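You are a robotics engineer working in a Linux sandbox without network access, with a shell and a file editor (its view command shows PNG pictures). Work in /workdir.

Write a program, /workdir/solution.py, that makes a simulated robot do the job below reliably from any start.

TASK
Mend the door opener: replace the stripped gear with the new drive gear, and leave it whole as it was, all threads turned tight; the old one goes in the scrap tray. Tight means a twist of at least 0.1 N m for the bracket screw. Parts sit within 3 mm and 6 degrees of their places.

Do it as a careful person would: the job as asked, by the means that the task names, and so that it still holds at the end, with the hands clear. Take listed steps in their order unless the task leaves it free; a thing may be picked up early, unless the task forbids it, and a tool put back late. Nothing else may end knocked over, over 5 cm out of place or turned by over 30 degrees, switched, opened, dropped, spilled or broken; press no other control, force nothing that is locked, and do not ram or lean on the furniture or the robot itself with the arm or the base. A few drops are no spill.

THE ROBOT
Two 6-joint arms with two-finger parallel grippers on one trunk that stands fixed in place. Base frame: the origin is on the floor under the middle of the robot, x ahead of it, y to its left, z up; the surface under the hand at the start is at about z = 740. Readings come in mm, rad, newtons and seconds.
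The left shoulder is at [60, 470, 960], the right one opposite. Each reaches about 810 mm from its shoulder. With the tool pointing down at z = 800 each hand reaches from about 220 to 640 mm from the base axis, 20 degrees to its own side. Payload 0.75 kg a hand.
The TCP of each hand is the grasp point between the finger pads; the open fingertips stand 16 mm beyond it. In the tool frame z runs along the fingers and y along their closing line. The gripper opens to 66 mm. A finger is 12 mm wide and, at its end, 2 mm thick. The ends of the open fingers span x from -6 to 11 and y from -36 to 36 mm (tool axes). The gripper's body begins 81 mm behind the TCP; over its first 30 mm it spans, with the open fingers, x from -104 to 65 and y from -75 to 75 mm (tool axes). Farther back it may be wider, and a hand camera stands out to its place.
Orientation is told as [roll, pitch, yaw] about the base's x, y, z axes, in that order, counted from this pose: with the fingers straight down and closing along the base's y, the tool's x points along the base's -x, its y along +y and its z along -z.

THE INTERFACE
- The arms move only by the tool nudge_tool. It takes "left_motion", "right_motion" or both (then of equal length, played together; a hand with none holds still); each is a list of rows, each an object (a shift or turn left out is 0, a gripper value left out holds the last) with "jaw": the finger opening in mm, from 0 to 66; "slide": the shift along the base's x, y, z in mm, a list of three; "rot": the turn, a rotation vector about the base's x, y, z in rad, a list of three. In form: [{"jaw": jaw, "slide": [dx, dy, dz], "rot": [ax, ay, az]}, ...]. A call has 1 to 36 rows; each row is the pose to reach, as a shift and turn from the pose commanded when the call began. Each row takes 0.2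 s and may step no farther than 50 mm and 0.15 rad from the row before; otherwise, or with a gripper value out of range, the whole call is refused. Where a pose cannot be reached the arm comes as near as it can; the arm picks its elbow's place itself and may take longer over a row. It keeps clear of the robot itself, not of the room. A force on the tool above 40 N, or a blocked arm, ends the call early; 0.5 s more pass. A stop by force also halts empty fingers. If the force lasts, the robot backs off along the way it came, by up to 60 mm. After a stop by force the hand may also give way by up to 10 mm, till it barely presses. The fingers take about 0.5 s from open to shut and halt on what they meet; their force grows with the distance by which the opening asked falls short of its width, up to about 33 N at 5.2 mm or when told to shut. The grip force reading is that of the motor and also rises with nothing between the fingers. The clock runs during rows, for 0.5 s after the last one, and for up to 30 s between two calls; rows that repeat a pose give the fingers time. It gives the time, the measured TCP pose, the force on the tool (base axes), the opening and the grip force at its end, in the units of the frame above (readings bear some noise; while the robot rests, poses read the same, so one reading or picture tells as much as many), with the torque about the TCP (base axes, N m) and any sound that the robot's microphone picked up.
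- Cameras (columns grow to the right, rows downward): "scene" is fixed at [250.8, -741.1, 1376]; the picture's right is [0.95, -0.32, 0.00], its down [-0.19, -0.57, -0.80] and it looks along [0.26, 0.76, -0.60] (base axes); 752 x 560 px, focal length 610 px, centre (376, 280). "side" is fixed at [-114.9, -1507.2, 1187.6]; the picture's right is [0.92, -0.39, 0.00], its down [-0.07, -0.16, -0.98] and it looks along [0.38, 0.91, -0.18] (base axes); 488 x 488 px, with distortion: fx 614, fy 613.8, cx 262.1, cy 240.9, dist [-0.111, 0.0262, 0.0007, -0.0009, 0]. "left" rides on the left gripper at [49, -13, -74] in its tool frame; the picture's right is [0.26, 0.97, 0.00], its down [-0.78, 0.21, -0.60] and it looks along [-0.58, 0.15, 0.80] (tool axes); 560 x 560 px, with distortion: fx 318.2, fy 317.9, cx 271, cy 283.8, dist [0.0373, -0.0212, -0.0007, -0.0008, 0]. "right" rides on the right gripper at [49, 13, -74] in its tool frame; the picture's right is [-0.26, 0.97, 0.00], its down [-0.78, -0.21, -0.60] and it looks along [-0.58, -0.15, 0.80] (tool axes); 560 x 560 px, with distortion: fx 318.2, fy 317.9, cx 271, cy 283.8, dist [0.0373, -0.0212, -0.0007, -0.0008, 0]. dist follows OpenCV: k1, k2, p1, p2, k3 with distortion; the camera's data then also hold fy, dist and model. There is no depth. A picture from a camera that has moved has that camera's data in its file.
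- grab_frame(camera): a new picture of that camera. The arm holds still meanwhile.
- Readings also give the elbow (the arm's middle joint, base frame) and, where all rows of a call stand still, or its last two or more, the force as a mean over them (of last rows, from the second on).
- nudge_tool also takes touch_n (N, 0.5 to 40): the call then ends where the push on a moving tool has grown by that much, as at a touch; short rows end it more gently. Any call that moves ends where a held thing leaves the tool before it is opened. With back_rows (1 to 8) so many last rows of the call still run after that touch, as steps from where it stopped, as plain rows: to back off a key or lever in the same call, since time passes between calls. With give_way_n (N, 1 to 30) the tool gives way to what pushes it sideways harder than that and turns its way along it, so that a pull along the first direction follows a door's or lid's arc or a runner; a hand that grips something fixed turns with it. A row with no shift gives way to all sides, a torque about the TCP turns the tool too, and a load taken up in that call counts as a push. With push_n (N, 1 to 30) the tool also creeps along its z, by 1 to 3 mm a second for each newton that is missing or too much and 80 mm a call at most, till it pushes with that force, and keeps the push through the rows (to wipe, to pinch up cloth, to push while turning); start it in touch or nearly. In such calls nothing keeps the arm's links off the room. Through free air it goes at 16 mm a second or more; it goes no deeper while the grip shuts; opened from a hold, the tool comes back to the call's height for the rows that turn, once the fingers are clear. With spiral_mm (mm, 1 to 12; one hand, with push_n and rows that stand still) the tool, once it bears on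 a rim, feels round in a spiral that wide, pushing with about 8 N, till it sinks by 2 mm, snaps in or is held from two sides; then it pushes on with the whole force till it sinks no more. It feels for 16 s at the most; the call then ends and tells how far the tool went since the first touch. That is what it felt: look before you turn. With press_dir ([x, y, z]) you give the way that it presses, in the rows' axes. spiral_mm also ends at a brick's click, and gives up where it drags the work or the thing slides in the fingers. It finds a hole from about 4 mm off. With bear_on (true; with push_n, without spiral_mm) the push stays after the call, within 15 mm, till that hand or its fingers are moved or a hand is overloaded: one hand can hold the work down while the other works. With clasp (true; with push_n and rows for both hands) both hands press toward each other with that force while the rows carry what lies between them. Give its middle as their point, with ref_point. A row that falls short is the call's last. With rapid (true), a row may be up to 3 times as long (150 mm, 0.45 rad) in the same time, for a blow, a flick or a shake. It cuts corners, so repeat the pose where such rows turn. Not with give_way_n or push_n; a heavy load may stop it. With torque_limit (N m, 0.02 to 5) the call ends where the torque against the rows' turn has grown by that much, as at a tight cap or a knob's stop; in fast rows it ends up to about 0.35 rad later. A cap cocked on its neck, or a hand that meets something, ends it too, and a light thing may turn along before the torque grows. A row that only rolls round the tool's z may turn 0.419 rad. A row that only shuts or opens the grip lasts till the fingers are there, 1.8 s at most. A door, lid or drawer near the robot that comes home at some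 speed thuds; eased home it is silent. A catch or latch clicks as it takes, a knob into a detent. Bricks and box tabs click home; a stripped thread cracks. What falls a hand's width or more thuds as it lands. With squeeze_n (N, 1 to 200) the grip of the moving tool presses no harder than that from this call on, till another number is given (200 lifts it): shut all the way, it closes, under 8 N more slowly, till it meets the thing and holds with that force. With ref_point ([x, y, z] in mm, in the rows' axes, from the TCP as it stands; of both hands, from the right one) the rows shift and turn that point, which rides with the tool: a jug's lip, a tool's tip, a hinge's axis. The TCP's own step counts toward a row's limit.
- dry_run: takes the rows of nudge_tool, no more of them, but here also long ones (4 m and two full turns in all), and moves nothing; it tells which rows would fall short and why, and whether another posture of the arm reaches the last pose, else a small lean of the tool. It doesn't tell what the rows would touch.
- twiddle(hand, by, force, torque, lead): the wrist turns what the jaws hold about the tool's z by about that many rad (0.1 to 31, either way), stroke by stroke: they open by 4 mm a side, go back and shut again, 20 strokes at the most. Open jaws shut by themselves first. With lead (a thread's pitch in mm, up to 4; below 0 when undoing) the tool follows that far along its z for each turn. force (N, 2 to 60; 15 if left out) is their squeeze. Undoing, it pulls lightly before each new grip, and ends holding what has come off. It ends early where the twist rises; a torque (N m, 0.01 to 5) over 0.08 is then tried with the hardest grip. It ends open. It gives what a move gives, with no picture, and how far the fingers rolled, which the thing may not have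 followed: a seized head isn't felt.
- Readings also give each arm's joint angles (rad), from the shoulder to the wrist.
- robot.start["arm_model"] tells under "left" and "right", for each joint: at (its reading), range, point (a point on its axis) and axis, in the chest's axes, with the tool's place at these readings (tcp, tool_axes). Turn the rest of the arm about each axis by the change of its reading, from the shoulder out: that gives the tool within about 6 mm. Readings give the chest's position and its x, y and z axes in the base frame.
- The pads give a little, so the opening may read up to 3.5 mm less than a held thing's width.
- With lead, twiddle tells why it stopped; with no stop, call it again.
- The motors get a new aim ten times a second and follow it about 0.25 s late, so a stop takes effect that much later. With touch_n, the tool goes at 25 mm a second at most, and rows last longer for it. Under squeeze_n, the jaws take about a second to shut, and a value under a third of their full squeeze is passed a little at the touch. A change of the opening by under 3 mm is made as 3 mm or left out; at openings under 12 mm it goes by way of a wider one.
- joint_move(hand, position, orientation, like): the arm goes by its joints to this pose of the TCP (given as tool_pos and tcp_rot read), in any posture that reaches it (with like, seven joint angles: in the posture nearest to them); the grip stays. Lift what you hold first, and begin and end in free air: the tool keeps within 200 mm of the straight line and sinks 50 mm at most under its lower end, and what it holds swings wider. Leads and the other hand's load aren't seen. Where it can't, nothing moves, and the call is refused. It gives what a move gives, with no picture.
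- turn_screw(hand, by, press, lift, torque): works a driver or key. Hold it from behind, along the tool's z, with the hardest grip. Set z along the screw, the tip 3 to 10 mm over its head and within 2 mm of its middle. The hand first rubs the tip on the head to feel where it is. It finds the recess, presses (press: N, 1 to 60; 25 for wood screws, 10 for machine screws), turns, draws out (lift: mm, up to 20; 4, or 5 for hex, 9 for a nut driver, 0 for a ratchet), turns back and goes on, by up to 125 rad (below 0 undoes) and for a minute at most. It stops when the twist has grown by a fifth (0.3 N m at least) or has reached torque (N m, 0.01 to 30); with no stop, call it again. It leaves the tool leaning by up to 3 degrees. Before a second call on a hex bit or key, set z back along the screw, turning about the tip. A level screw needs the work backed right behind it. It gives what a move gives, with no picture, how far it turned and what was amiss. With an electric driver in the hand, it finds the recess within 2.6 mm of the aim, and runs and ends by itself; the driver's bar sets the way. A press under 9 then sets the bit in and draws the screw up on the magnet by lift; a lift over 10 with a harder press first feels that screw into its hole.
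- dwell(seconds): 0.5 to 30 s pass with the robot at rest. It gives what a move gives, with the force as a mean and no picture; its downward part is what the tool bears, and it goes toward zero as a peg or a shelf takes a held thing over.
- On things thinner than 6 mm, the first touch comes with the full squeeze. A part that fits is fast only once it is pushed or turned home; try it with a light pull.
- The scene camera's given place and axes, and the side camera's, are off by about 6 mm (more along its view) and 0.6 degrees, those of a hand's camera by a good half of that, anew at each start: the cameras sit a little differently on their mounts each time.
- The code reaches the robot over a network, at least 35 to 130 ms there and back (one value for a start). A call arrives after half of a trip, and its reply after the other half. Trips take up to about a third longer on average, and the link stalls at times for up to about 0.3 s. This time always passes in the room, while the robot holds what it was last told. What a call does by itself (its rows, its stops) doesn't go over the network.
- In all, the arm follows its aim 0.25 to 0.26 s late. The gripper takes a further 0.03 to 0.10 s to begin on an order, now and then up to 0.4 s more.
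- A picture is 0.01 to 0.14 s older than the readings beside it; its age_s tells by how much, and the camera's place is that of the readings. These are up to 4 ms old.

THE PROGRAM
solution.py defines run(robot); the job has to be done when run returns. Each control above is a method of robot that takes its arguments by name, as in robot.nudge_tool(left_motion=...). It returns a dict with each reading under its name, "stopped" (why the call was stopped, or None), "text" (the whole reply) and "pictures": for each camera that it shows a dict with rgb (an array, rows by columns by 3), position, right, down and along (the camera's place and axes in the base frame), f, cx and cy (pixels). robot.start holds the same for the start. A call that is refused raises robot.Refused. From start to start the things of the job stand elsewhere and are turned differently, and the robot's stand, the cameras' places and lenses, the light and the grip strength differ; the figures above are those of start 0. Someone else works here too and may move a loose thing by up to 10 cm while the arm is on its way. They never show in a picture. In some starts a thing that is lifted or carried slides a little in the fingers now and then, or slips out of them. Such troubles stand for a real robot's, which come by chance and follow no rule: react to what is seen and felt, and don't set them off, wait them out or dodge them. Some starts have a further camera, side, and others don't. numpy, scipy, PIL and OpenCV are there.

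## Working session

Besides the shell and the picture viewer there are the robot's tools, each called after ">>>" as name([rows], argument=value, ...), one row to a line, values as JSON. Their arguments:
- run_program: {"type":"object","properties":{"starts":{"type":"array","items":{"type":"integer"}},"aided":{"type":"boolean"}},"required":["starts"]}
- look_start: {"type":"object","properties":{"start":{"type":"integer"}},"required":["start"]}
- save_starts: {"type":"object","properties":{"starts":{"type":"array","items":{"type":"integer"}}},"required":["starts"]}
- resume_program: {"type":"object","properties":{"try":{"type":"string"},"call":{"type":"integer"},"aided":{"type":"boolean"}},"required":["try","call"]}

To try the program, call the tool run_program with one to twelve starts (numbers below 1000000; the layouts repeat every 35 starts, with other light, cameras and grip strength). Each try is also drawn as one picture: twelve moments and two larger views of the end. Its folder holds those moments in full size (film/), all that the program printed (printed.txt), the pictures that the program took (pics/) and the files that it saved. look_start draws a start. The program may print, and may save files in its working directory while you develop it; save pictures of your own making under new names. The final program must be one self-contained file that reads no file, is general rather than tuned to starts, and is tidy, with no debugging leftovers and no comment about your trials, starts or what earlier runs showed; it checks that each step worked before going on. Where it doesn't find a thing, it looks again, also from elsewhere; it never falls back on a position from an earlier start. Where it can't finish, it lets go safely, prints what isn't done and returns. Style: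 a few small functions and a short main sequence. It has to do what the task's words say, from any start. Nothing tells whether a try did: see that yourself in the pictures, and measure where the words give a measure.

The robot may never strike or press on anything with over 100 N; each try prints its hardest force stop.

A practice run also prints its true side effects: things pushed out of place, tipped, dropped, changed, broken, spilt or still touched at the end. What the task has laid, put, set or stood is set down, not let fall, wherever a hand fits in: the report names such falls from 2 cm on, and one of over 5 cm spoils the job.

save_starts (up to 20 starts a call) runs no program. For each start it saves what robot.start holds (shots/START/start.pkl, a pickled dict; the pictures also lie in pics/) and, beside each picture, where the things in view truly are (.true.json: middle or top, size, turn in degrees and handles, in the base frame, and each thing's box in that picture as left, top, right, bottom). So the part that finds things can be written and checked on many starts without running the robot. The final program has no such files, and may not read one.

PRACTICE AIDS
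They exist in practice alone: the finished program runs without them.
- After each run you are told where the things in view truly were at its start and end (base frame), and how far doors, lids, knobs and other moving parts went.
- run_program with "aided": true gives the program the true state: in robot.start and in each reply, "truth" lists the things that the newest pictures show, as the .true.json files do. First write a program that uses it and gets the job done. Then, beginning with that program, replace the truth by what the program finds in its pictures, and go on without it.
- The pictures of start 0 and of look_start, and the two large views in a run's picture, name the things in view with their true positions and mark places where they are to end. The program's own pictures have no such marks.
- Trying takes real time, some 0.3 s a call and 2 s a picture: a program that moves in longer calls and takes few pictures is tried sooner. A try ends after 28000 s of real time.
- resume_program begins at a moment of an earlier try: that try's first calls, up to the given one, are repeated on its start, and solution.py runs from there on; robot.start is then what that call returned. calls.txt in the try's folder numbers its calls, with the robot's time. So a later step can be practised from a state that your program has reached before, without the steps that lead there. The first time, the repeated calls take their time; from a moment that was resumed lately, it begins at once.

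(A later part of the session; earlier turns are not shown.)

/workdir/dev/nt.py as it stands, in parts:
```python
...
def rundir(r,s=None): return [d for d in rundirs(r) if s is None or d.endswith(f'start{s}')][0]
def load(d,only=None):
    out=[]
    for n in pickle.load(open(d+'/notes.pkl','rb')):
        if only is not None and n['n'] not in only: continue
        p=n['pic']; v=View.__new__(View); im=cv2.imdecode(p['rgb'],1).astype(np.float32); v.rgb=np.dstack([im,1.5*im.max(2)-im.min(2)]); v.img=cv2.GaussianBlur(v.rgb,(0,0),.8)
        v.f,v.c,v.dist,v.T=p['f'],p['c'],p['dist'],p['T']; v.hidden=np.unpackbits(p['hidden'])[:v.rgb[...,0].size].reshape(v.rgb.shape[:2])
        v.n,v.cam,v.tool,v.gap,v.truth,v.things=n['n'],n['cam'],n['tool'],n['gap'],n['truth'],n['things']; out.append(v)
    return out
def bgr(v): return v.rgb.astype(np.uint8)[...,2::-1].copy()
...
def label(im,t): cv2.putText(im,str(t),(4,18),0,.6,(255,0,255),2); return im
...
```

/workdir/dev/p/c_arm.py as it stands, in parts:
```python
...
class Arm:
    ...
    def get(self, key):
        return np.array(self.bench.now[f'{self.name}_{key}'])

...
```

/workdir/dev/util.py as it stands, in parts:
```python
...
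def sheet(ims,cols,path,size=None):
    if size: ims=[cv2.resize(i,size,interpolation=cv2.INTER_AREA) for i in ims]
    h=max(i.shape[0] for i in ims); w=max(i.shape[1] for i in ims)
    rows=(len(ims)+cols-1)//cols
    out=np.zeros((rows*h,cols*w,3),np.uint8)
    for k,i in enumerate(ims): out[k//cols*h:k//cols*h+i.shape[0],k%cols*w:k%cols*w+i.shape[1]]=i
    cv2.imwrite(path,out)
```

```bash
cd /workdir/dev/p; cat e_move.py f_carry.py g_screws.py
```

```text
# ---------------------------------------------------------------- choosing a grip and a place

def stance(arm, part, grip, T, any_yaw):
    """The cost of holding a part at T with this grip, and the part's pose at the best yaw."""
    bench, best = arm.bench, (np.inf, T)
    ahead = heading(T[:3, 3] - arm.shoulder) - heading(-grip[:, 0])
    lift = TABLE + 130 - T[2, 3] if bench.on_shaft(T) else 40
    for option in [spun(T, ahead + yaw) for yaw in sorted(np.arange(-5, 6) * .35, key=abs)] if any_yaw else [T]:
        hand = option @ grip
        cost = 50 * lean(hand) + 4 * arm.twist(hand) ** 2 + .3 * max(norm(arm.stretch(hand)) - 565, 0)
        if cost < best[0] and abs(arm.twist(hand)) < 2.3 and norm(arm.stretch(raised(hand, lift))) < arm.REACH:
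            room = min(arm.room(hand, False), arm.room(raised(hand, lift), False))
            if not bench.on_shaft(T) and not part.round:
                room = min(room, bench.distance(apply(option, part.bulk - UP * 15), part, bench.sprocket).min() - 8)
            best = min(best, (cost + 2 * max(15 - room, 0) + 6 * max(3 - room, 0), option), key=first)
    return best


def holds(bench, part, goal=None):
    """Ways to hold a part where it is, or at a goal: the cost, the arm, the grip and the part's pose."""
    if goal is None and part.T is None:
        return [(0, bench.holder(), part.grip, None)]
    pairs = [(bench.holder(), part.grip)] if part.T is None else itertools.product(bench.arms, part.grips())
    T, any_yaw = (part.T, part.round) if goal is None else (goal, part.round or not bench.on_shaft(goal))
    return [(cost, arm, grip, P) for arm, grip in pairs for cost, P in [stance(arm, part, grip, T, any_yaw)]]


def free_spot(bench, part, *trips):
    """The cost and pose of the best bare place for the part.

    Each further trip to that place names a part, its height there, and the holds at the trip's other end.
    """
    inside = 2 * cv2.distanceTransform(bench.table.astype(np.uint8), cv2.DIST_L2, 3)[::6, ::6].ravel()
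    P = np.c_[MAP[::6, ::6].reshape(-1, 2), np.full(len(inside), TABLE)]
    P = P[(inside > 42) & (bench.distance(P, part) > part.patch[0] / 2 + 20)]
    trips = [(thing, z, sorted(ways, key=first)) for thing, z, ways in [(part, 0, holds(bench, part)), *trips]]
    best = 1e5, None
    for p in sorted(P, key=lambda p: norm(p - bench.opener.T[:3, 3])):
        away = p - bench.opener.T[:3, 3]
        cost = norm(away) / 12 + max(away[0], 0) / 6 + sum(ways[0][0] for _, _, ways in trips)
        for thing, z, ways in trips:
            extra = np.inf
            for there, arm, grip, _ in ways:
                if there < ways[0][0] + min(extra, best[0] - cost, 30):
                    extra = min(extra, there - ways[0][0] + stance(arm, thing, grip, level(p + UP * z), True)[0])
            cost += min(extra, 1e6)
        best = min(best, (cost, level(p)), key=first)
    say('free spot', part.name, best[0], None if best[1] is None else best[1][:3, 3])  #D
    return best


def choose(bench, part, goal):
    """The arm, the grip and the part's two poses for one trip to the goal, or to a stop on the way."""
    def cheapest(goal):
        return min(((a[0] + b[0], *a[1:], b[3]) for a, b in zip(holds(bench, part), holds(bench, part, goal))), key=first)

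    cost, *way = cheapest(goal)
    if part.round and part.T is None and (cost > 90 or part.misses % 3 == 0):
        cost, *way = cheapest(bare_place(bench, part))
    elif part.round and part.T is not None and cost > 50:
        relay, stop = free_spot(bench, part, (part, 0, holds(bench, part, goal)))
        if relay < cost - 10 and norm((stop - part.T)[:3, 3]) > 30:
            cost, *way = cheapest(stop)
    say('choose', part.name, way[0].name, 'cost', cost, 'tilt', np.degrees(lean(way[1])), *[f'{T[:3, 3].round()} {way[0].twist(T @ way[1]):.2f} {way[0].clearance(T @ way[1], False):.0f}' for T in way[2:] if T is not None])  #D
    if cost == np.inf:
        raise Failed(f'the {part.name} is out of reach')
    return way


def bare_place(bench, part, *riders):
    """A place on the table for a part, where the riders can later be laid on it."""
    _, place = free_spot(bench, part, *((rider, part.height, holds(bench, rider)) for rider in riders))
    if place is None:
        raise Failed(f'there is no room for the {part.name}')
    return place
# ---------------------------------------------------------------- moving a part

SHAFT_TOP, LEDGES = 114.5, (0, 18, 50, 82)
SHIFTS = [(0, 0, 0), (0, 0, 0), (1.5, 0, 0), (-1.5, 0, 0), (0, 1.5, 0), (0, -1.5, 0)]


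def spot_aslant(view, part, near, least):
    T, good = part.aslant(view, near)
    say('aslant', part.name, T[:3, 3], np.degrees(lean(T)), good)  #D
    if good > least:
        part.T = T
    return good > least


def spot(arm, part):
    """Look for the part close to where it should be, and note its place. Tells whether it was seen."""
    view, bench = arm.view(), arm.bench
    if bench.on_shaft(part.T):
        T, good = part.fit(view, part.T, (2, 2, 3), (.01, .01), (5, 3, 2, 2))
        say('spot on shaft', part.name, gap_to(part.T, T)[:3], np.degrees(gap_to(part.T, T)[3:]), good); tell(bench, part.name)  #D
        return view.located and good > .45 and norm(gap_to(part.T, T)[:3]) < 4
    T, good = part.search(view, part.T[2, 3], part.T, 130)
    say('spot', part.name, gap_to(part.T, T)[:3], np.degrees(gap_to(part.T, T)[3:]), good); tell(bench, part.name)  #D
    if good > .48:
        part.T = flat(T)
    return part.fell and spot_aslant(view, part, flat(T), max(good + .12, .6)) or good > .48


def confirm(arm, thing):
    """Make sure that a thing is still about where it was. If not, find it and start over."""
    was = thing.T
    if not spot(arm, thing):
        if not arm.bench.on_shaft(was):
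            arm.bench.find(thing)
        raise Missed(f'the {thing.name} is not where it was')
    if norm((thing.T - was)[:3, 3]) > 20 or abs(lean(thing.T) - lean(was)) > .15:
        raise Missed(f'the {thing.name} has moved')


def let_go(arm, place):
    part = arm.load
    arm.jaw(min(part.width + 20, 64))
    arm.load, part.T, part.fell = None, place, False
    arm.go(arm.over(arm.true(), 40), 12, free=False)


def take(arm, part, grip, start):
    """Pinch the part and lift it clear."""
    arm.jaw(min(part.width + 24, 64), 1)
    arm.travel(arm.over(start @ grip, 40))
    confirm(arm, part)
    start = spun(part.T, heading(start[:, 0])) if part.round else part.T
    arm.settle(arm.over(start @ grip), 2)
    arm.go(raised(start @ grip, 2), 8)
    arm.settle(start @ grip, 1.3)
    arm.jaw(0, 3, squeeze_n=200)
    say('pinched', part.name, gap_to(start @ grip, arm.true())[:3], arm.get('finger_gap'), arm.get('ft_force'))  #D
    arm.load, part.grip, part.held, part.places, part.T = part, grip, inv(arm.true()) @ start, [start], None
    part.held[1, 3] = 0
    if not arm.ease(raised(arm.over(start @ grip), 4), 1):
        arm.ease(start @ grip, -1)
        let_go(arm, start)
        raise Stuck(f'the {part.name} does not come up')


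def in_hand(arm, part):
    """Note how the part sits in the fingers now."""
    view, tool = arm.view(of_load=True), arm.true()
    axes = turn(UP * heading(np.cross(tool[:3, 1], UP)))
    T, good = part.fit(view, tool @ part.held, (3, .7, 3), (.01, .07), axes=axes, height=part.pinch)
    say('in hand', part.name, gap_to(part.held, inv(tool) @ T)[:3], np.degrees(gap_to(part.held, inv(tool) @ T)[3:]), good, 'at', T[:3, 3], arm.get('finger_gap')); tell(arm.bench, part.name)  #D
    if good > .45:
        part.held = inv(tool) @ T
    arm.check_grip()


def peek(arm, goal, base):
    """Look past the load at the thing that it is to go on. Gives the goal as seen from there."""
    def fault(T):
        view = arm.masked(T, part)
        return norm(T - above) / 400 - view.shows(lay(view, base.edges, was)[1]).mean() - min(arm.room(T), 15) / 30

    part, was = arm.load, base.T
    above = raised(arm.over(goal @ part.grip), base.standoff)
    poses = [above @ pose((x, y, 0)) for x in (0, 30, 70, 110) for y in (-110, -80, -55, 55, 80, 110)]
    arm.travel(sorted(poses, key=fault)[part.misses % 4])
    say('peek', (inv(above) @ arm.true())[:3, 3], fault(arm.true()))  #D
    if base is arm.bench.opener:
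        arm.view()
    else:
        confirm(arm, base)
    return pose((base.T - was)[:3, 3]) @ goal


def put(arm, part, goal):
    """Bring the held part over the goal, lower it until it rests, and let go."""
    bench, hand = arm.bench, goal @ part.grip
    arm.travel(arm.over(hand))
    part.places.insert(0, goal)
    bench.heard = ''
    in_hand(arm, part)
    hand = pose(goal[:3, 3] - (hand @ part.held)[:3, 3]) @ hand if part.round else goal @ inv(part.held)
    snaps = part is bench.cap and bench.on_shaft(goal)
    arm.settle(arm.over(hand), 2)
    if bench.on_shaft(goal):
        arm.land(part.held[:3, 3], apply(bench.opener.T, UP * SHAFT_TOP) + SHIFTS[part.misses % 6], 5, 4)
        arm.seek(hand)
    else:
        arm.ease(hand, -1)
    arm.press(25 if snaps else 7)
    say('pressed', gap_to(hand, arm.true())[:3], arm.get('ft_force')); tell(bench, part.name)  #D
    if arm.true()[2, 3] > hand[2, 3] + 9 or snaps and 'snap' not in bench.heard:
        arm.go(arm.over(hand), 8, free=False)
        raise Missed(f'the {part.name} does not go down')
    let_go(arm, goal)
    confirm(arm, part)


def move(bench, part, goal, base=None):
    """Move a part to the goal, which may lie on another thing, in one trip or more."""
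    for _ in range(3):
        arm, grip, start, end = choose(bench, part, goal)
        if start is not None:
            take(arm, part, grip, start)
        arrives = norm((end - goal)[:3, 3]) < 1
        put(arm, part, peek(arm, end, base) if arrives and base else end)
        if arrives:
            return
    raise Failed(f'the {part.name} could not be moved')


def track(arm, part):
    """Find a part that has fallen: in its place, caught aslant on the shaft, or wherever it has come to lie."""
    bench, part.fell = arm.bench, True
    top = raised(bench.opener.T, SHAFT_TOP - 8)
    for place in part.places:
        shaft = bench.on_shaft(place)
        part.T = bench.seat(part) if shaft else place
        arm.travel(arm.over(level((top if shaft else place)[:3, 3], heading(place[:, 0])) @ part.grip, 40))
        if spot(arm, part) or shaft and spot_aslant(arm.view(), part, top, .6):
            return
    bench.find(part, heights=LEDGES)


def recover(bench):
    """After a miss: see where a lost load has gone, and fit the working arm to the opener afresh."""
    arm = bench.working
    part = arm.load
    if part:
        part.misses += 1
    if part and not arm.holds():
        arm.load = None
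        arm.go(raised(arm.true(), 25), free=False)
        arm.jaw(64)
        if part is bench.driver:
            part.T = bench.block.T @ HOLSTER
        else:
            track(arm, part)
    if bench.opener.T is not None:
        orient(bench, arm)
# ---------------------------------------------------------------- turning a screw by hand

RISE, PITCH, STROKE = 6, 1, 2.8
LEAD = PITCH * STROKE / np.pi


def leaning(arm, p, angle):
    """The pose with the fingertips at p and the wrist at that angle, leaning outward no more than the reach needs."""
    poses = [pose(p, pointing(heading(p - arm.shoulder), tilt)) for tilt in np.arange(0, .3, .01)]
    T = next((T for T in poses if norm(arm.stretch(T @ pose(-UP * TIPS))) < 584), poses[-1])
    return T @ level((0, 0, 0), angle) @ pose(-TIPS)


def head_height(arm, seated):
    """How far a screw's head stands over its seat, as seen from two sides."""
    arm.jaw(30, 1)
    arm.go(leaning(arm, seated + UP * 25, arm.wrist()), free=False)
    for angles in ((-1.3, 1.3), (.8, -.8)):
        T, doubt, seen = pose(seated + UP * RISE / 2), spread(1, 1, 4, .01, .01, .01), 0
        for angle in angles:
            arm.roll(angle - arm.wrist())
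            view = arm.view()
            T, good, doubt = fit(view, HEAD, T, T[:3, 3], doubt, reaches=(8, 5, 3, 2, 2))
            seen += view.located * good
            say('  head', T[:3, 3] - seated, good, view.located); tell(arm.bench, 'bracket screw')  #D
        if seen > 1.4:
            return T[2, 3] - seated[2]
    raise Missed('a screw is not in its hole')


def stroke(arm, p, way):
    """Pinch a head with the fingertips at p and roll it, lightly inward if way is 1. Tells whether the pinch held."""
    arm.jaw(21, 1)
    arm.go(leaning(arm, p + UP * 16, arm.wrist()), free=False)
    arm.roll(-way * STROKE - arm.wrist())
    arm.go(leaning(arm, p + UP * 8, arm.wrist()), free=False)
    for _ in range(3):
        arm.land(TIPS, p, 4.5, 2, .8)
        if apply(arm.true(), TIPS)[2] < p[2] + 1.8:
            break
    a = apply(arm.true(), TIPS) - p  #D
    arm.roll(way * STROKE - arm.wrist(), wait=4, sink=3, jaw=0, squeeze_n=20 if way > 0 else 200)
    say('  stroke', a, apply(arm.true(), TIPS) - p, arm.get('ft_force'), arm.get('finger_gap'))  #D
    if arm.get('finger_gap') < 8:
        arm.go(raised(arm.true(), 12), free=False)
    return arm.get('finger_gap') > 8


def spin(bench, name, way):
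    """Run a screw in to its seat (way 1) or out of its thread (way -1) with the fingers.

    The head's height and the strokes so far tell how many are left; one more is added to be sure.
    """
    seated = apply(bench.opener.T, SCREWS[name])
    arm, gone, finished = bench.nearest(pose(seated)), 0, False
    arm.jaw(30, 1)
    arm.travel(leaning(arm, seated + UP * 25, 0))
    arm.view()
    for _ in range(10):
        height = head_height(arm, seated)
        left = max(height if way > 0 else RISE - min(height, gone), 0)
        if left < 1.2 and finished:
            return
        strokes = 4 if left > 4.5 else int(left / LEAD) + 2
        held = next((k for k in range(strokes) if not stroke(arm, seated - UP, way)), strokes)
        gone, finished = gone + held * LEAD, left <= 4.5 and (held == strokes or way > 0)
    raise Failed(f'the {name} screw does not turn')
```

```bash
cd /workdir/dev/p; cat h_driver.py y_main.py z_run.py harness.py; cd ..; cat mp.py util.py nt.py sm.py
```

```text
# ---------------------------------------------------------------- tightening with the screwdriver

HANDLE, BIT, SLANT, SWEEP, TIGHT = 132, 4.5, .43, .9, .3


def sight_driver(arm):
    """Look down on the block and note its place. Gives the screwdriver's axis if it stands there as expected."""
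    block, driver = arm.bench.block, arm.bench.driver
    was = block.T
    arm.travel(arm.within_reach(was @ HOLSTER @ pose((0, 25, 260), pointing(0))))
    view = arm.view()
    T, good = block.search(view, TABLE, block.T, 130)
    say('block', gap_to(block.T, T)[:3], good); tell(arm.bench, 'screw block', 'screwdriver')  #D
    if good > .5:
        block.T = flat(T)
    else:
        arm.bench.find(block)
    driver.T = block.T @ HOLSTER
    ends = [P[:3, 3] - driver.T[:3, 3] for P in view.patches(yellow, driver.T[2, 3] + 195, (34, 34))]
    axis = min(ends, key=norm, default=np.full(3, 99))
    say('driver', axis)  #D
    if good < .5 or norm((block.T - was)[:2, 3]) > 25 or norm(axis[:2]) > 18:
        raise Missed('the screwdriver was not seen standing in its block')
    return axis


def take_driver(bench):
    """Draw the screwdriver out of its block, with the hand tilted against it."""
    arm, driver = bench.nearest(bench.driver.T), bench.driver
    arm.jaw(64, 1)
    axis, ahead = sight_driver(arm), heading(driver.T[:3, 3] - arm.shoulder)
    square = (heading(driver.T[:, 0]) - ahead + np.pi / 4) % (np.pi / 2) - np.pi / 4
    driver.T = pose(driver.T[:3, 3], turn(np.cross(UP, axis / norm(axis))) @ turn(UP * (ahead + square)))
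    grip = pose(UP * HANDLE, pointing(0, SLANT)) @ pose((-2, 0, 0))
    hand = driver.T @ grip
    arm.go(raised(hand, 115))
    arm.go(hand, 12)
    arm.settle(hand, 1.5)
    arm.jaw(0, 3, squeeze_n=200)
    say('pinched', gap_to(hand, arm.true())[:3], arm.get('finger_gap'), arm.get('ft_force'))  #D
    driver.grip, driver.held = grip, inv(raised(grip, (arm.true() - hand)[2, 3]))
    arm.load, driver.places, driver.T = driver, [driver.T], None
    arm.go(raised(hand, 85), 8, free=False)
    say('lifted', gap_to(hand, arm.true())[:3], arm.get('finger_gap'), arm.get('ft_force'))  #D
    arm.check_grip()


def dark_tip(views, u, span=36):
    """The upper end of the narrow patch near the pixel u that is dark in all these views, if there is one."""
    x, y = np.maximum(u - span, 0).astype(int)
    light = np.max([view.rgb[y:y + 2 * span, x:x + 2 * span, :3].max(2) for view in views], 0)
    sharp, soft = (cv2.GaussianBlur(light, (0, 0), sigma) for sigma in (1, 3))
    around = cv2.morphologyEx(soft, cv2.MORPH_CLOSE, np.ones((21, 21)))
    at = np.unravel_index(np.argmin(soft / around), soft.shape)
    _, labels = cv2.connectedComponents((sharp < .7 * sharp[at] + .3 * around[at]).astype(np.uint8))
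    patch = np.argwhere(labels == labels[at])[:, ::-1]
    end = patch[patch[:, 1] < patch[0, 1] + 12]
    say('dark', end.mean(0) + (x, y), np.ptp(patch, axis=0), soft[at] / around[at])  #D
    return end.mean(0) + (x, y) if np.ptp(end[:, 0]) < 17 and end[0, 1] > max(at[0] - 12, 0) and soft[at] < .8 * around[at] else None


def hover(arm, T):
    """Hold the screwdriver at the pose T and note how it sits in the fingers. Gives the last view."""
    driver, views = arm.load, []
    for shift in (14, 0, -14, 0):
        arm.travel(arm.within_reach(T @ pose((abs(shift) / 2, shift, abs(shift))) @ inv(driver.held), 2))
        views.append(arm.view())
        now, eye = arm.true() @ driver.held, views[-1].T[:3, 3]
        pinch, bit = apply(arm.true(), (2, 0, 0)), apply(now, UP * BIT)
        u = None if shift else dark_tip(views, views[-1].project(bit))
        if u is not None:
            ray = views[-1].ray(u)
            axis = pinch - eye - ray * ((bit - eye) @ now[:3, 2]) / (ray @ now[:3, 2])
            driver.held = inv(arm.true()) @ pose(pinch, turn(np.cross(now[:3, 2], axis / norm(axis)))) @ pose(-pinch) @ now
            say('tip', driver.held[:3, 3], (arm.true() @ driver.held)[:3, 3]); tell(arm.bench, 'screwdriver')  #D
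            return views[-1]
    raise Missed('the tip of the screwdriver was not seen')


def pinpoint(view, E, p):
    """Where the view shows the small round mark E that should lie at the point p."""
    T, good, _ = best_fit(fit(view, E, pose(p), p, spread(4, 4, .1, .01, .01, .01), guess, (5, 3, 2, 2))
                          for guess in sweep(view, E, pose(p), 15, 2, 2) + [pose(p)])
    say('pinpoint', T[:3, 3] - p, good)  #D
    return T[:3, 3] if good > .6 else p


def driving(arm, head, angle, height):
    """The screwdriver's pose over a head, leaning outward no more than the arm's reach needs."""
    for tilt in np.arange(0, .33, .01):
        T = pose(head, pointing(heading(head - arm.shoulder), tilt) @ DOWN) @ level((0, 0, 0), angle)
        if norm(arm.stretch(T @ inv(arm.load.held))) < 592:
            break
    return T @ pose((.4 * min(height, 0), 0, height))


def drive(arm, head):
    """Swing the hand round the tip that bears on a head. Tells whether the screw came tight."""
    driver, twists, trim = arm.load, [0], np.zeros(3)
    for angle in np.linspace(SWEEP, -SWEEP, 17):
        T = driving(arm, head + trim, angle, -10)
        arm.go(T @ inv(driver.held), free=False)
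        arm.check_grip()
        trim[:2] += .4 * (head - (arm.true() @ driver.held)[:3, 3])[:2]
        twists.append(arm.get('moment') @ T[:3, 2])
        say('  sweep', angle, (arm.true() @ driver.held)[:3, 3] - head, arm.get('ft_force') @ T[:3, :3], twists[-1], [t['yaw'] for t in DEV.get('truth', []) if t['name'] == 'bracket screw' and abs(t['centre'][1] - head[1]) < 30])  #D
        tight = min(twists[-2:]) > TIGHT or twists[-1] > 1.5 * TIGHT
        if tight:
            break
    arm.go(driving(arm, head, angle + .08, 20) @ inv(driver.held), 6, free=False)
    return tight


def tighten(bench, name):
    """Tighten a screw with the screwdriver."""
    if not bench.holder():
        take_driver(bench)
    arm, driver, place = bench.holder(), bench.driver, apply(bench.opener.T, SCREWS[name])
    for shift in 3 * SHIFTS:
        view = hover(arm, driving(arm, apply(bench.opener.T, SCREWS['right']), SWEEP, 22))
        if name != 'right':
            arm.travel(driving(arm, place, SWEEP, 22) @ inv(driver.held))
            view = arm.view()
        head = pinpoint(view, HEAD, place) + shift
        say('lean', lean(driving(arm, head, SWEEP, 0)), lean(driving(arm, head, 0, 0)))  #D
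        arm.go(driving(arm, head, SWEEP, 14) @ inv(driver.held))
        arm.land(driver.held[:3, 3], head, 4.5, 4)
        if drive(arm, head):
            return
    raise Failed(f'the {name} screw does not come tight')


def stand_driver(arm):
    """Lower the screwdriver into its hole and let go."""
    block, driver = arm.bench.block, arm.load
    yaw = heading(driver.places[0][:, 0])
    view = hover(arm, level(apply(block.T @ HOLSTER, UP * 92), yaw) @ pose((-24 - 8 * driver.misses, 12, 0)))
    T, good = best_fit(block.fit(view, guess, (5, 5, 2), (.01, .01)) for guess in [block.T, *sweep(view, block.edges, block.T, 60)])
    say('block', gap_to(block.T, T)[:3], good)  #D
    if good < .45:
        raise Missed('the screwdriver block was not seen')
    block.T = flat(T)
    hole = pinpoint(view, HOLE, apply(block.T @ HOLSTER, UP * 65))
    hand = level(hole - UP * 65, yaw) @ inv(driver.held)
    arm.go(raised(hand, 82))
    arm.land(driver.held[:3, 3], hole + SHIFTS[driver.misses % 6], 6, 8)
    arm.ease(hand, -1)
    arm.press(5)
    say('stood', gap_to(hand, arm.true())[:3], arm.get('ft_force'))  #D
    if not -10 < arm.true()[2, 3] - hand[2, 3] < 15:
        arm.go(raised(hand, 90), 8, free=False)
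        raise Missed('the screwdriver does not go into its block')
    arm.jaw(60)
    arm.load, driver.T = None, hand @ driver.held
    arm.go(raised(arm.true(), 115), 15, free=False)


def return_driver(bench):
    if bench.holder():
        stand_driver(bench.holder())
    sight_driver(bench.working)
# ---------------------------------------------------------------- the job

def park(bench, part, *riders):
    move(bench, part, bare_place(bench, part, *riders))


def lay_on(bench, part, base, height):
    move(bench, part, raised(base.T, height), base)


def take_off_bracket(bench):
    """Lay the bracket on the parked sprocket, so that its screws hang free. If they still hold it, undo them further."""
    try:
        lay_on(bench, bench.bracket, bench.sprocket, bench.sprocket.height)
    except Stuck:
        for name in SCREWS:
            spin(bench, name, -1)
        raise


def refit(bench, part):
    lay_on(bench, part, bench.opener, part.seat)


def go_home(bench):
    for arm in bench.arms:
        arm.travel_alone(arm.home)


def attempt(bench, action, *arguments):
    """Do one step, and start it over after a miss."""
    for tries_left in range(6, -1, -1):
        try:
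            if tries_left < 6:
                recover(bench)
            return action(bench, *arguments)
        except (Missed, bench.robot.Refused) as trouble:
            say('MISSED', trouble)  #D
            if not tries_left:
                raise Failed(trouble) from trouble


def plan(bench):
    return [('find the things', survey),
            ('take off the cap', park, bench.cap),
            ('take off the sprocket', park, bench.sprocket, bench.bracket),
            ('undo the left screw', spin, 'left', -1),
            ('undo the right screw', spin, 'right', -1),
            ('take off the bracket', take_off_bracket),
            ('put the stripped gear in the tray', lay_on, bench.old, bench.tray, 4),
            ('fit the new gear', refit, bench.new),
            ('put the bracket back', refit, bench.bracket),
            ('run in the right screw', spin, 'right', 1),
            ('run in the left screw', spin, 'left', 1),
            ('tighten the right screw', tighten, 'right'),
            ('tighten the left screw', tighten, 'left'),
            ('put the screwdriver back', return_driver),
            ('put the sprocket back', refit, bench.sprocket),
            ('put the cap back', refit, bench.cap),
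            ('clear the hands', go_home)]
def give_up(bench):
    """Set down what is held, and take the hands clear."""
    arm = bench.holder()
    try:
        if arm and arm.load is bench.driver:
            attempt(bench, return_driver)
        elif arm:
            attempt(bench, park, arm.load)
        go_home(bench)
    except (Failed, bench.robot.Refused) as trouble:
        print(f'The hands are not clear: {trouble}')


def run(robot):
    bench = Bench(robot)
    steps = plan(bench)
    for done, (_, action, *arguments) in enumerate(steps):
        try:
            attempt(bench, action, *arguments)
        except Failed as trouble:
            print(f'Stopped: {trouble}. Not done:', ', '.join(text for text, *_ in steps[done:]))
            return give_up(bench)
    print('The new gear is in, and the opener is whole again.')


# ---- development harness
import zlib, base64, pickle, traceback, time
np.set_printoptions(precision=2, suppress=True, linewidth=220)
DEV = {}


def say(*a):
    a = ['%4d %5.0f' % (DEV['n'], DEV['bench'].now['clock']), *[('%.2f' % x if isinstance(x, float) else x) for x in a]]
    print(*a, file=open('say.txt', 'a'))
    if str(a[1]).startswith(('## end', '## FAIL')):
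        print(*a)


def tell(bench, *names):
    """truth as the newest reply has it"""
    for t in DEV.get('truth', []):
        if any(n in t['name'] for n in names):
            say('   *', t['name'], t.get('centre'), t.get('yaw'), t.get('tilt'))


def run(robot):
    import copy
    states, log, notes = {}, [], []
    DEV['n'] = 0

    def keep(step):
        b = DEV['bench']
        robot_, b.robot = b.robot, None
        now, b.now = b.now, {k: v for k, v in b.now.items() if k not in ('pictures', 'truth', 'text', 'arm_model')}
        if step >= 0 or DEV['n'] not in states:
            states[DEV['n']] = zlib.compress(pickle.dumps((step, DEV['n'], dump(b))))
        b.robot, b.now = robot_, now

    def dump(b):
        things = {k: {a: getattr(t, a) for a in ('T', 'held', 'grip', 'places', 'misses', 'fell') if hasattr(t, a)} for k, t in b.things.items()}
        arms = [{k: v for k, v in a.__dict__.items() if k not in ('bench', 'load', 'picture')} for a in b.arms]
        loads = [[k for k, t in b.things.items() if t is a.load] for a in b.arms]
        return things, arms, loads, np.packbits(b.table), b.now

    plain = Bench.call

    def call(self, name, **kw):
        keep(-1)
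        DEV['n'] += 1
        reply = plain(self, name, **kw)
        if 'truth' in reply:
            DEV['truth'] = reply['truth']
        log.append((DEV['n'], name, kw, {k: v for k, v in reply.items() if k != 'pictures'}))
        return reply

    def note(self, arm, view):
        pic = dict(rgb=cv2.imencode('.png', view.rgb[..., :3].astype(np.uint8))[1], f=view.f, c=view.c, dist=view.dist, T=view.T,
                   hidden=np.packbits(view.hidden))
        notes.append(dict(n=DEV['n'], cam=arm.name if arm else 'scene', pic=pic, tool=arm.true() if arm else None,
                          gap=arm.get('finger_gap') if arm else None, truth=DEV.get('truth'),
                          things={k: (t.T, t.held) for k, t in self.things.items()}))
    Bench.call, Bench.note = call, note
    plain_send = Arm.send
    rng = np.random.default_rng([int(abs(robot.start['left_tool_pos'][0]) * 10), int(abs(robot.start['right_tool_pos'][1]) * 10), DROP[3] if DROP else 0])
    DEV['rows'] = rng.integers(DROP[1], DROP[2]) if DROP else 1e9

    def send(self, steps, jaw=None, **options):
        if self.load and DROP and DEV.get('step') == DROP[0] and DEV['rows'] >= 0 and self.true()[2, 3] > DROP[4]:
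            k = DEV['rows']
            DEV['rows'] -= len(steps)
            if DEV['rows'] < 0:
                steps = (list(steps) + [steps[-1]] * 3)[:k + 3]
                rows = [dict(slide=d[:3].tolist(), rot=d[3:].tolist(), **({'jaw': self.load.width + 4} if i >= k else {})) for i, d in enumerate(steps)]
                self.bench.call('nudge_tool', **{self.name + '_motion': rows})
                self.bench.call('nudge_tool', **{self.name + '_motion': [dict(jaw=0)] * 3})
                self.sync()
                self.bench.picture('scene')
                say('DROPPED', self.load.name, 'at', self.true()[:3, 3] - self.bench.opener.T[:3, 3], [(t['name'], (t['centre'] - self.bench.opener.T[:3, 3]).round(), t.get('tilt')) for t in DEV.get('truth', []) if self.load.name.split()[-1] in t['name'] and t.get('centre')])
                self.bench.scene()
                return False
        return plain_send(self, steps, jaw, **options)
    Arm.send = send
    first = 0
    if STATE:
        first, DEV['n'], (things, arms, loads, table, now) = pickle.loads(zlib.decompress(base64.b64decode(STATE)))
        init, Arm.__init__ = Arm.__init__, lambda self, bench, name: None
        bench = Bench(robot)
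        for k, d in things.items():
            bench.things[k].__dict__.update(d)
        for a, d, load in zip(bench.arms, arms, loads):
            a.__dict__.update(d, bench=bench, load=bench.things[load[0]] if load else None)
        bench.table = np.unpackbits(table)[:bench.table.size].reshape(bench.table.shape).astype(bool)
        if 'left_tool_pos' not in bench.now:
            bench.now = now
    else:
        bench = Bench(robot)
    DEV['bench'] = bench
    k = first
    try:
        steps = plan(bench)
        for k, (text, action, *args) in enumerate(steps):
            if 0 <= first <= k < LAST and (not ONLY or k in ONLY):
                DEV['step'] = k
                keep(k)
                say('##', k, text)
                t0 = time.process_time()
                attempt(bench, action, *args)
        k = min(LAST, len(steps))
        if first >= 0: keep(k)
        say('## end', k, 'cpu', time.process_time())
        if 'extra' in globals():
            extra(bench)
    except Exception:
        print(traceback.format_exc().splitlines()[-1]); say(traceback.format_exc())
        say('## FAILED in', k)
    finally:
        pickle.dump(log, open('log.pkl', 'wb'))
        pickle.dump(notes, open('notes.pkl', 'wb'))
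        pickle.dump(states, open('states.pkl', 'wb'))
"""mp.py [last=N] [from=RUN:START:STEP|cCALL] [x=extra] [final] [only=0,1,2] [drop=STEP,ROWMIN,ROWMAX,SEED,ZMIN]"""
import zlib,sys,pickle,base64,glob,re
o=dict(a.split('=') if '=' in a else (a,1) for a in sys.argv[1:]); state=None
src='\n\n'.join(open(f).read().rstrip('\n')+'\n' for f in sorted(glob.glob('/workdir/dev/p/[a-y]_*.py')))
if 'final' in o:
    src=''.join(l for l in src.splitlines(True) if not l.rstrip().endswith('#D'))+'\n\n'+open('/workdir/dev/p/z_run.py').read()
else:
    if 'from' in o:
        r,st,k=o['from'].split(':'); d=glob.glob(f'/workdir/runs/{int(r):03d}_start{st}')[0]
        n,s=[(n,s) for n,s in pickle.load(open(d+'/states.pkl','rb')).items() if (n==int(k[1:]) if k[0]=='c' else pickle.loads(zlib.decompress(s))[0]==int(k))][0]
        state=base64.b64encode(s if k[0]!='c' and 'step' not in o else zlib.compress(pickle.dumps((int(o.get('step',-1)),*pickle.loads(zlib.decompress(s))[1:])))).decode(); print('resume',d.split('/')[-1],'call',n)
    if 'x' in o: src+='\n\n'+open(f"/workdir/dev/{o['x']}.py").read()
    src+=open('/workdir/dev/p/harness.py').read()+f"\nSTATE = {state!r}\nLAST = {o.get('last',99)}\nONLY = [{o.get('only','')}]\nDROP = [{o.get('drop','')}]\n"
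open(o.get('out','/workdir/solution.py'),'w').write(src); compile(src,'s','exec')
import json,pickle,numpy as np,cv2
def truth(s):
    th={}
    for c in ['scene','right','left','side']:
        try:
            for t in json.load(open(f'/workdir/shots/{s}/pics/000_{c}.true.json'))['things']:
                key=t['name']
                if key in th and th[key].get('centre')!=t.get('centre'): key=key+' b'
                th.setdefault(key,t)
        except FileNotFoundError: pass
    return th
def start(s): return pickle.load(open(f'/workdir/shots/{s}/start.pkl','rb'))
def sheet(ims,cols,path,size=None):
    if size: ims=[cv2.resize(i,size,interpolation=cv2.INTER_AREA) for i in ims]
    h=max(i.shape[0] for i in ims); w=max(i.shape[1] for i in ims)
    rows=(len(ims)+cols-1)//cols
    out=np.zeros((rows*h,cols*w,3),np.uint8)
    for k,i in enumerate(ims): out[k//cols*h:k//cols*h+i.shape[0],k%cols*w:k%cols*w+i.shape[1]]=i
    cv2.imwrite(path,out)
import pickle,glob,sys
exec(''.join(open(f).read()+'\n' for f in sorted(glob.glob('/workdir/dev/p/[a-y]_*.py'))))
from util import sheet,truth,start
np.set_printoptions(precision=2,suppress=True,linewidth=220)
def say(*a): pass
def rundirs(r): return sorted(glob.glob(f'/workdir/runs/{r:03d}_*'))
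def rundir(r,s=None): return [d for d in rundirs(r) if s is None or d.endswith(f'start{s}')][0]
def load(d,only=None):
    out=[]
    for n in pickle.load(open(d+'/notes.pkl','rb')):
        if only is not None and n['n'] not in only: continue
        p=n['pic']; v=View.__new__(View); im=cv2.imdecode(p['rgb'],1).astype(np.float32); v.rgb=np.dstack([im,1.5*im.max(2)-im.min(2)]); v.img=cv2.GaussianBlur(v.rgb,(0,0),.8)
        v.f,v.c,v.dist,v.T=p['f'],p['c'],p['dist'],p['T']; v.hidden=np.unpackbits(p['hidden'])[:v.rgb[...,0].size].reshape(v.rgb.shape[:2])
        v.n,v.cam,v.tool,v.gap,v.truth,v.things=n['n'],n['cam'],n['tool'],n['gap'],n['truth'],n['things']; out.append(v)
    return out
def bgr(v): return v.rgb.astype(np.uint8)[...,2::-1].copy()
def draw(v,E,T,im=None,col=(0,255,0),k=1):
    im=bgr(v) if im is None else im
    for u in lay(v,E,T)[1]: cv2.circle(im,tuple(((u+.5)*k).astype(int).clip(-9999,9999)),1,col,-1)
    return im
def label(im,t): cv2.putText(im,str(t),(4,18),0,.6,(255,0,255),2); return im
def top(v,c,z,half,px=400,step=10):
    g=np.linspace(-half,half,px); X,Y=np.meshgrid(g,-g); P=np.stack([X+c[0],Y+c[1],0*X+z],-1); u=v.project(P).astype(np.float32)
    im=cv2.remap(v.rgb,u[...,0],u[...,1],cv2.INTER_CUBIC).clip(0,255).astype(np.uint8)[...,2::-1].copy()
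    for a in np.arange(-(half//step)*step,half,step):
        for b in np.arange(-(half//step)*step,half,step):
            cv2.circle(im,(int((a+half)/2/half*(px-1)+.5),int((b+half)/2/half*(px-1)+.5)),2 if a==0 or b==0 else 1,(0,255,0),-1)
    return im
import zlib
def benches(d):
    """per call: a bench with its state"""
    for n,s in sorted(pickle.load(open(d+'/states.pkl','rb')).items()):
        _,_,(things,arms,loads,table,now)=pickle.loads(zlib.decompress(s))
        b=Bench.__new__(Bench); b.things=make_things(); b.__dict__.update(b.things); b.now=now; b.arms=[]
        for k,dd in things.items(): b.things[k].__dict__.update(dd)
        for dd,l in zip(arms,loads):
            a=Arm.__new__(Arm); a.__dict__.update(dd,bench=b,load=b.things[l[0]] if l else None); b.arms.append(a)
        b.left,b.right=b.arms; b.table=np.unpackbits(table)[:MAP[...,0].size].reshape(MAP.shape[:2]).astype(bool)
        yield n,b
"""sm.py run : summary of troubles"""
import sys,glob,re,itertools
for r in sys.argv[1:]:
  r,*only=r.split(':')
  for d in sorted(glob.glob(f'/workdir/runs/{int(r):03d}_*')):
    if only and d.split('start')[-1] not in only: continue
    L=open(d+'/say.txt').read().splitlines(); step=''; out=[]; rocks={}; sweeps=0; lost=0
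    for l in L:
        w=l.split()
        if len(w)<3: continue
        if w[2]=='##': step=w[3]
        if w[2]=='rock': rocks[step]=rocks.get(step,0)+1
        if w[2]=='lean': sweeps+=1
        if w[2]=='STOPPED' and 'left the tool' in l and step in ('9','10'): continue
        if w[2]=='MISSED': out.append((step,w[0],' '.join(w[3:])[:60]))
        if w[2]=='STOPPED': out.append((step,w[0],'SLIP' if 'left the tool' in l else 'FORCE' if 'force on' in l else 'STOP '+' '.join(w[3:])[:60]))
        if 'Failed' in w[0] or 'Error' in w[0]: out.append((step,'',l[:120].replace('<run_path>.','')))
    print(d.split('/')[-1],' '.join(L[-1].split()[2:5]),'rocks',' '.join(f'{k}:{v}' for k,v in rocks.items()),'sweeps',sweeps)
    t=[f'[{k[0]}] {g[0][1]} {k[1]}'+(f' x{len(g)}' if len(g)>1 else '') for k,g in ((k,list(g)) for k,g in itertools.groupby(out,lambda o:(o[0],o[2])))]
    t and print('    '+'; '.join(t))
```

```bash
cd /workdir/dev; grep -n "find\|##" /workdir/runs/072_start167/say.txt | head -50; cat > g20.py <<'E'
from nt import *
d=rundir(72,167)
vs=load(d,only={30,41,59,23,24,25,26,27,28,29})
print([(v.n,v.cam) for v in vs])
sheet([label(bgr(v),(v.n,v.cam)) for v in vs],3,'a.png')
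print([(t['name'],t.get('centre')) for t in vs[0].truth])
E
python3 g20.py
```

```text
1:   0     0 ## 0 find the things
4:  12    16 find opener [362.96 -39.35 739.02] 0.93
10:  19    30 find screwdriver block None 0.00
11:  19    30 find screwdriver block None 0.00
12:  19    30 find screwdriver block None 0.00
13:  19    30 find screwdriver block [ 339.56 -322.89  738.59] 0.86
14:  19    30 find scrap tray [ 509.29 -219.53  745.64] 0.24
15:  19    30 find scrap tray None 0.00
16:  19    30 find scrap tray [ 503.48 -242.91  744.15] 0.75
17:  19    30 find new gear [453.16 145.64 739.8 ] 0.19
18:  19    30 find new gear [457.85 132.42 739.39] 0.30
19:  19    30 find new gear [446.97 145.86 739.02] 0.47
20:  19    30 find new gear [447.32 145.78 738.76] 0.51
21:  21    32 find new gear [448.04 143.94 739.07] 0.31
25:  25    40 find new gear [450.18 106.73 738.61] 0.25
26:  27    42 find new gear [447.45 147.6  739.18] 0.39
29:  30    45 find new gear None 0.00
30:  32    46 find new gear [446.92 146.16 739.16] 0.48
34:  36    54 find new gear None 0.00
35:  38    55 find new gear [447.18 145.72 738.82] 0.49
38:  41    59 find new gear None 0.00
39:  43    60 find new gear [576.29   2.06 739.99] 0.18
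43:  47    66 find new gear None 0.00
44:  49    67 find new gear [447.31 145.87 738.86] 0.49
47:  52    71 find new gear None 0.00
48:  54    72 find new gear [447.25 145.8  738.88] 0.47
51:  57    74 find new gear None 0.00
52:  59    76 find new gear [447.23 145.79 738.84] 0.47
55:  62    79 find new gear None 0.00
56:  64    81 find new gear [447.19 145.75 738.86] 0.47
59:  67    84 find new gear None 0.00
60:  69    86 find new gear [447.39 145.65 738.74] 0.49
63:  72    89 find new gear None 0.00
64:  74    90 find new gear [447.11 145.78 738.9 ] 0.47
68:  78    96 find new gear None 0.00
69:  80    98 find new gear [447.32 145.68 738.8 ] 0.51
72:  83   101 find new gear None 0.00
73:  85   102 find new gear [447.05 145.8  738.93] 0.47
81:    bench.find(thing, views)
83:  File "solution.py", line 827, in find
87:  85   102 ## FAILED in 0
[(25, 'left'), (27, 'scene'), (30, 'left'), (41, 'right'), (59, 'scene')]
[('new drive gear', [517.0, -20.0, 755.0]), ('bearing bracket', [350.0, -40.0, 818.0]), ('chain sprocket', [350.0, -40.0, 833.0]), ('bracket screw', [350.0, 18.0, 811.0]), ('bracket screw', [350.0, -98.0, 811.0]), ('shaft cap', [350.0, -40.0, 851.0]), ('stripped gear', [350.0, -40.0, 789.0]), ('scrap tray inside', None), ('cross screwdriver', [321.0, -385.0, 848.0]), ('screw block', [329.0, -322.0, 775.0]), ('scrap tray', [491.0, -242.0, 754.0])]
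```

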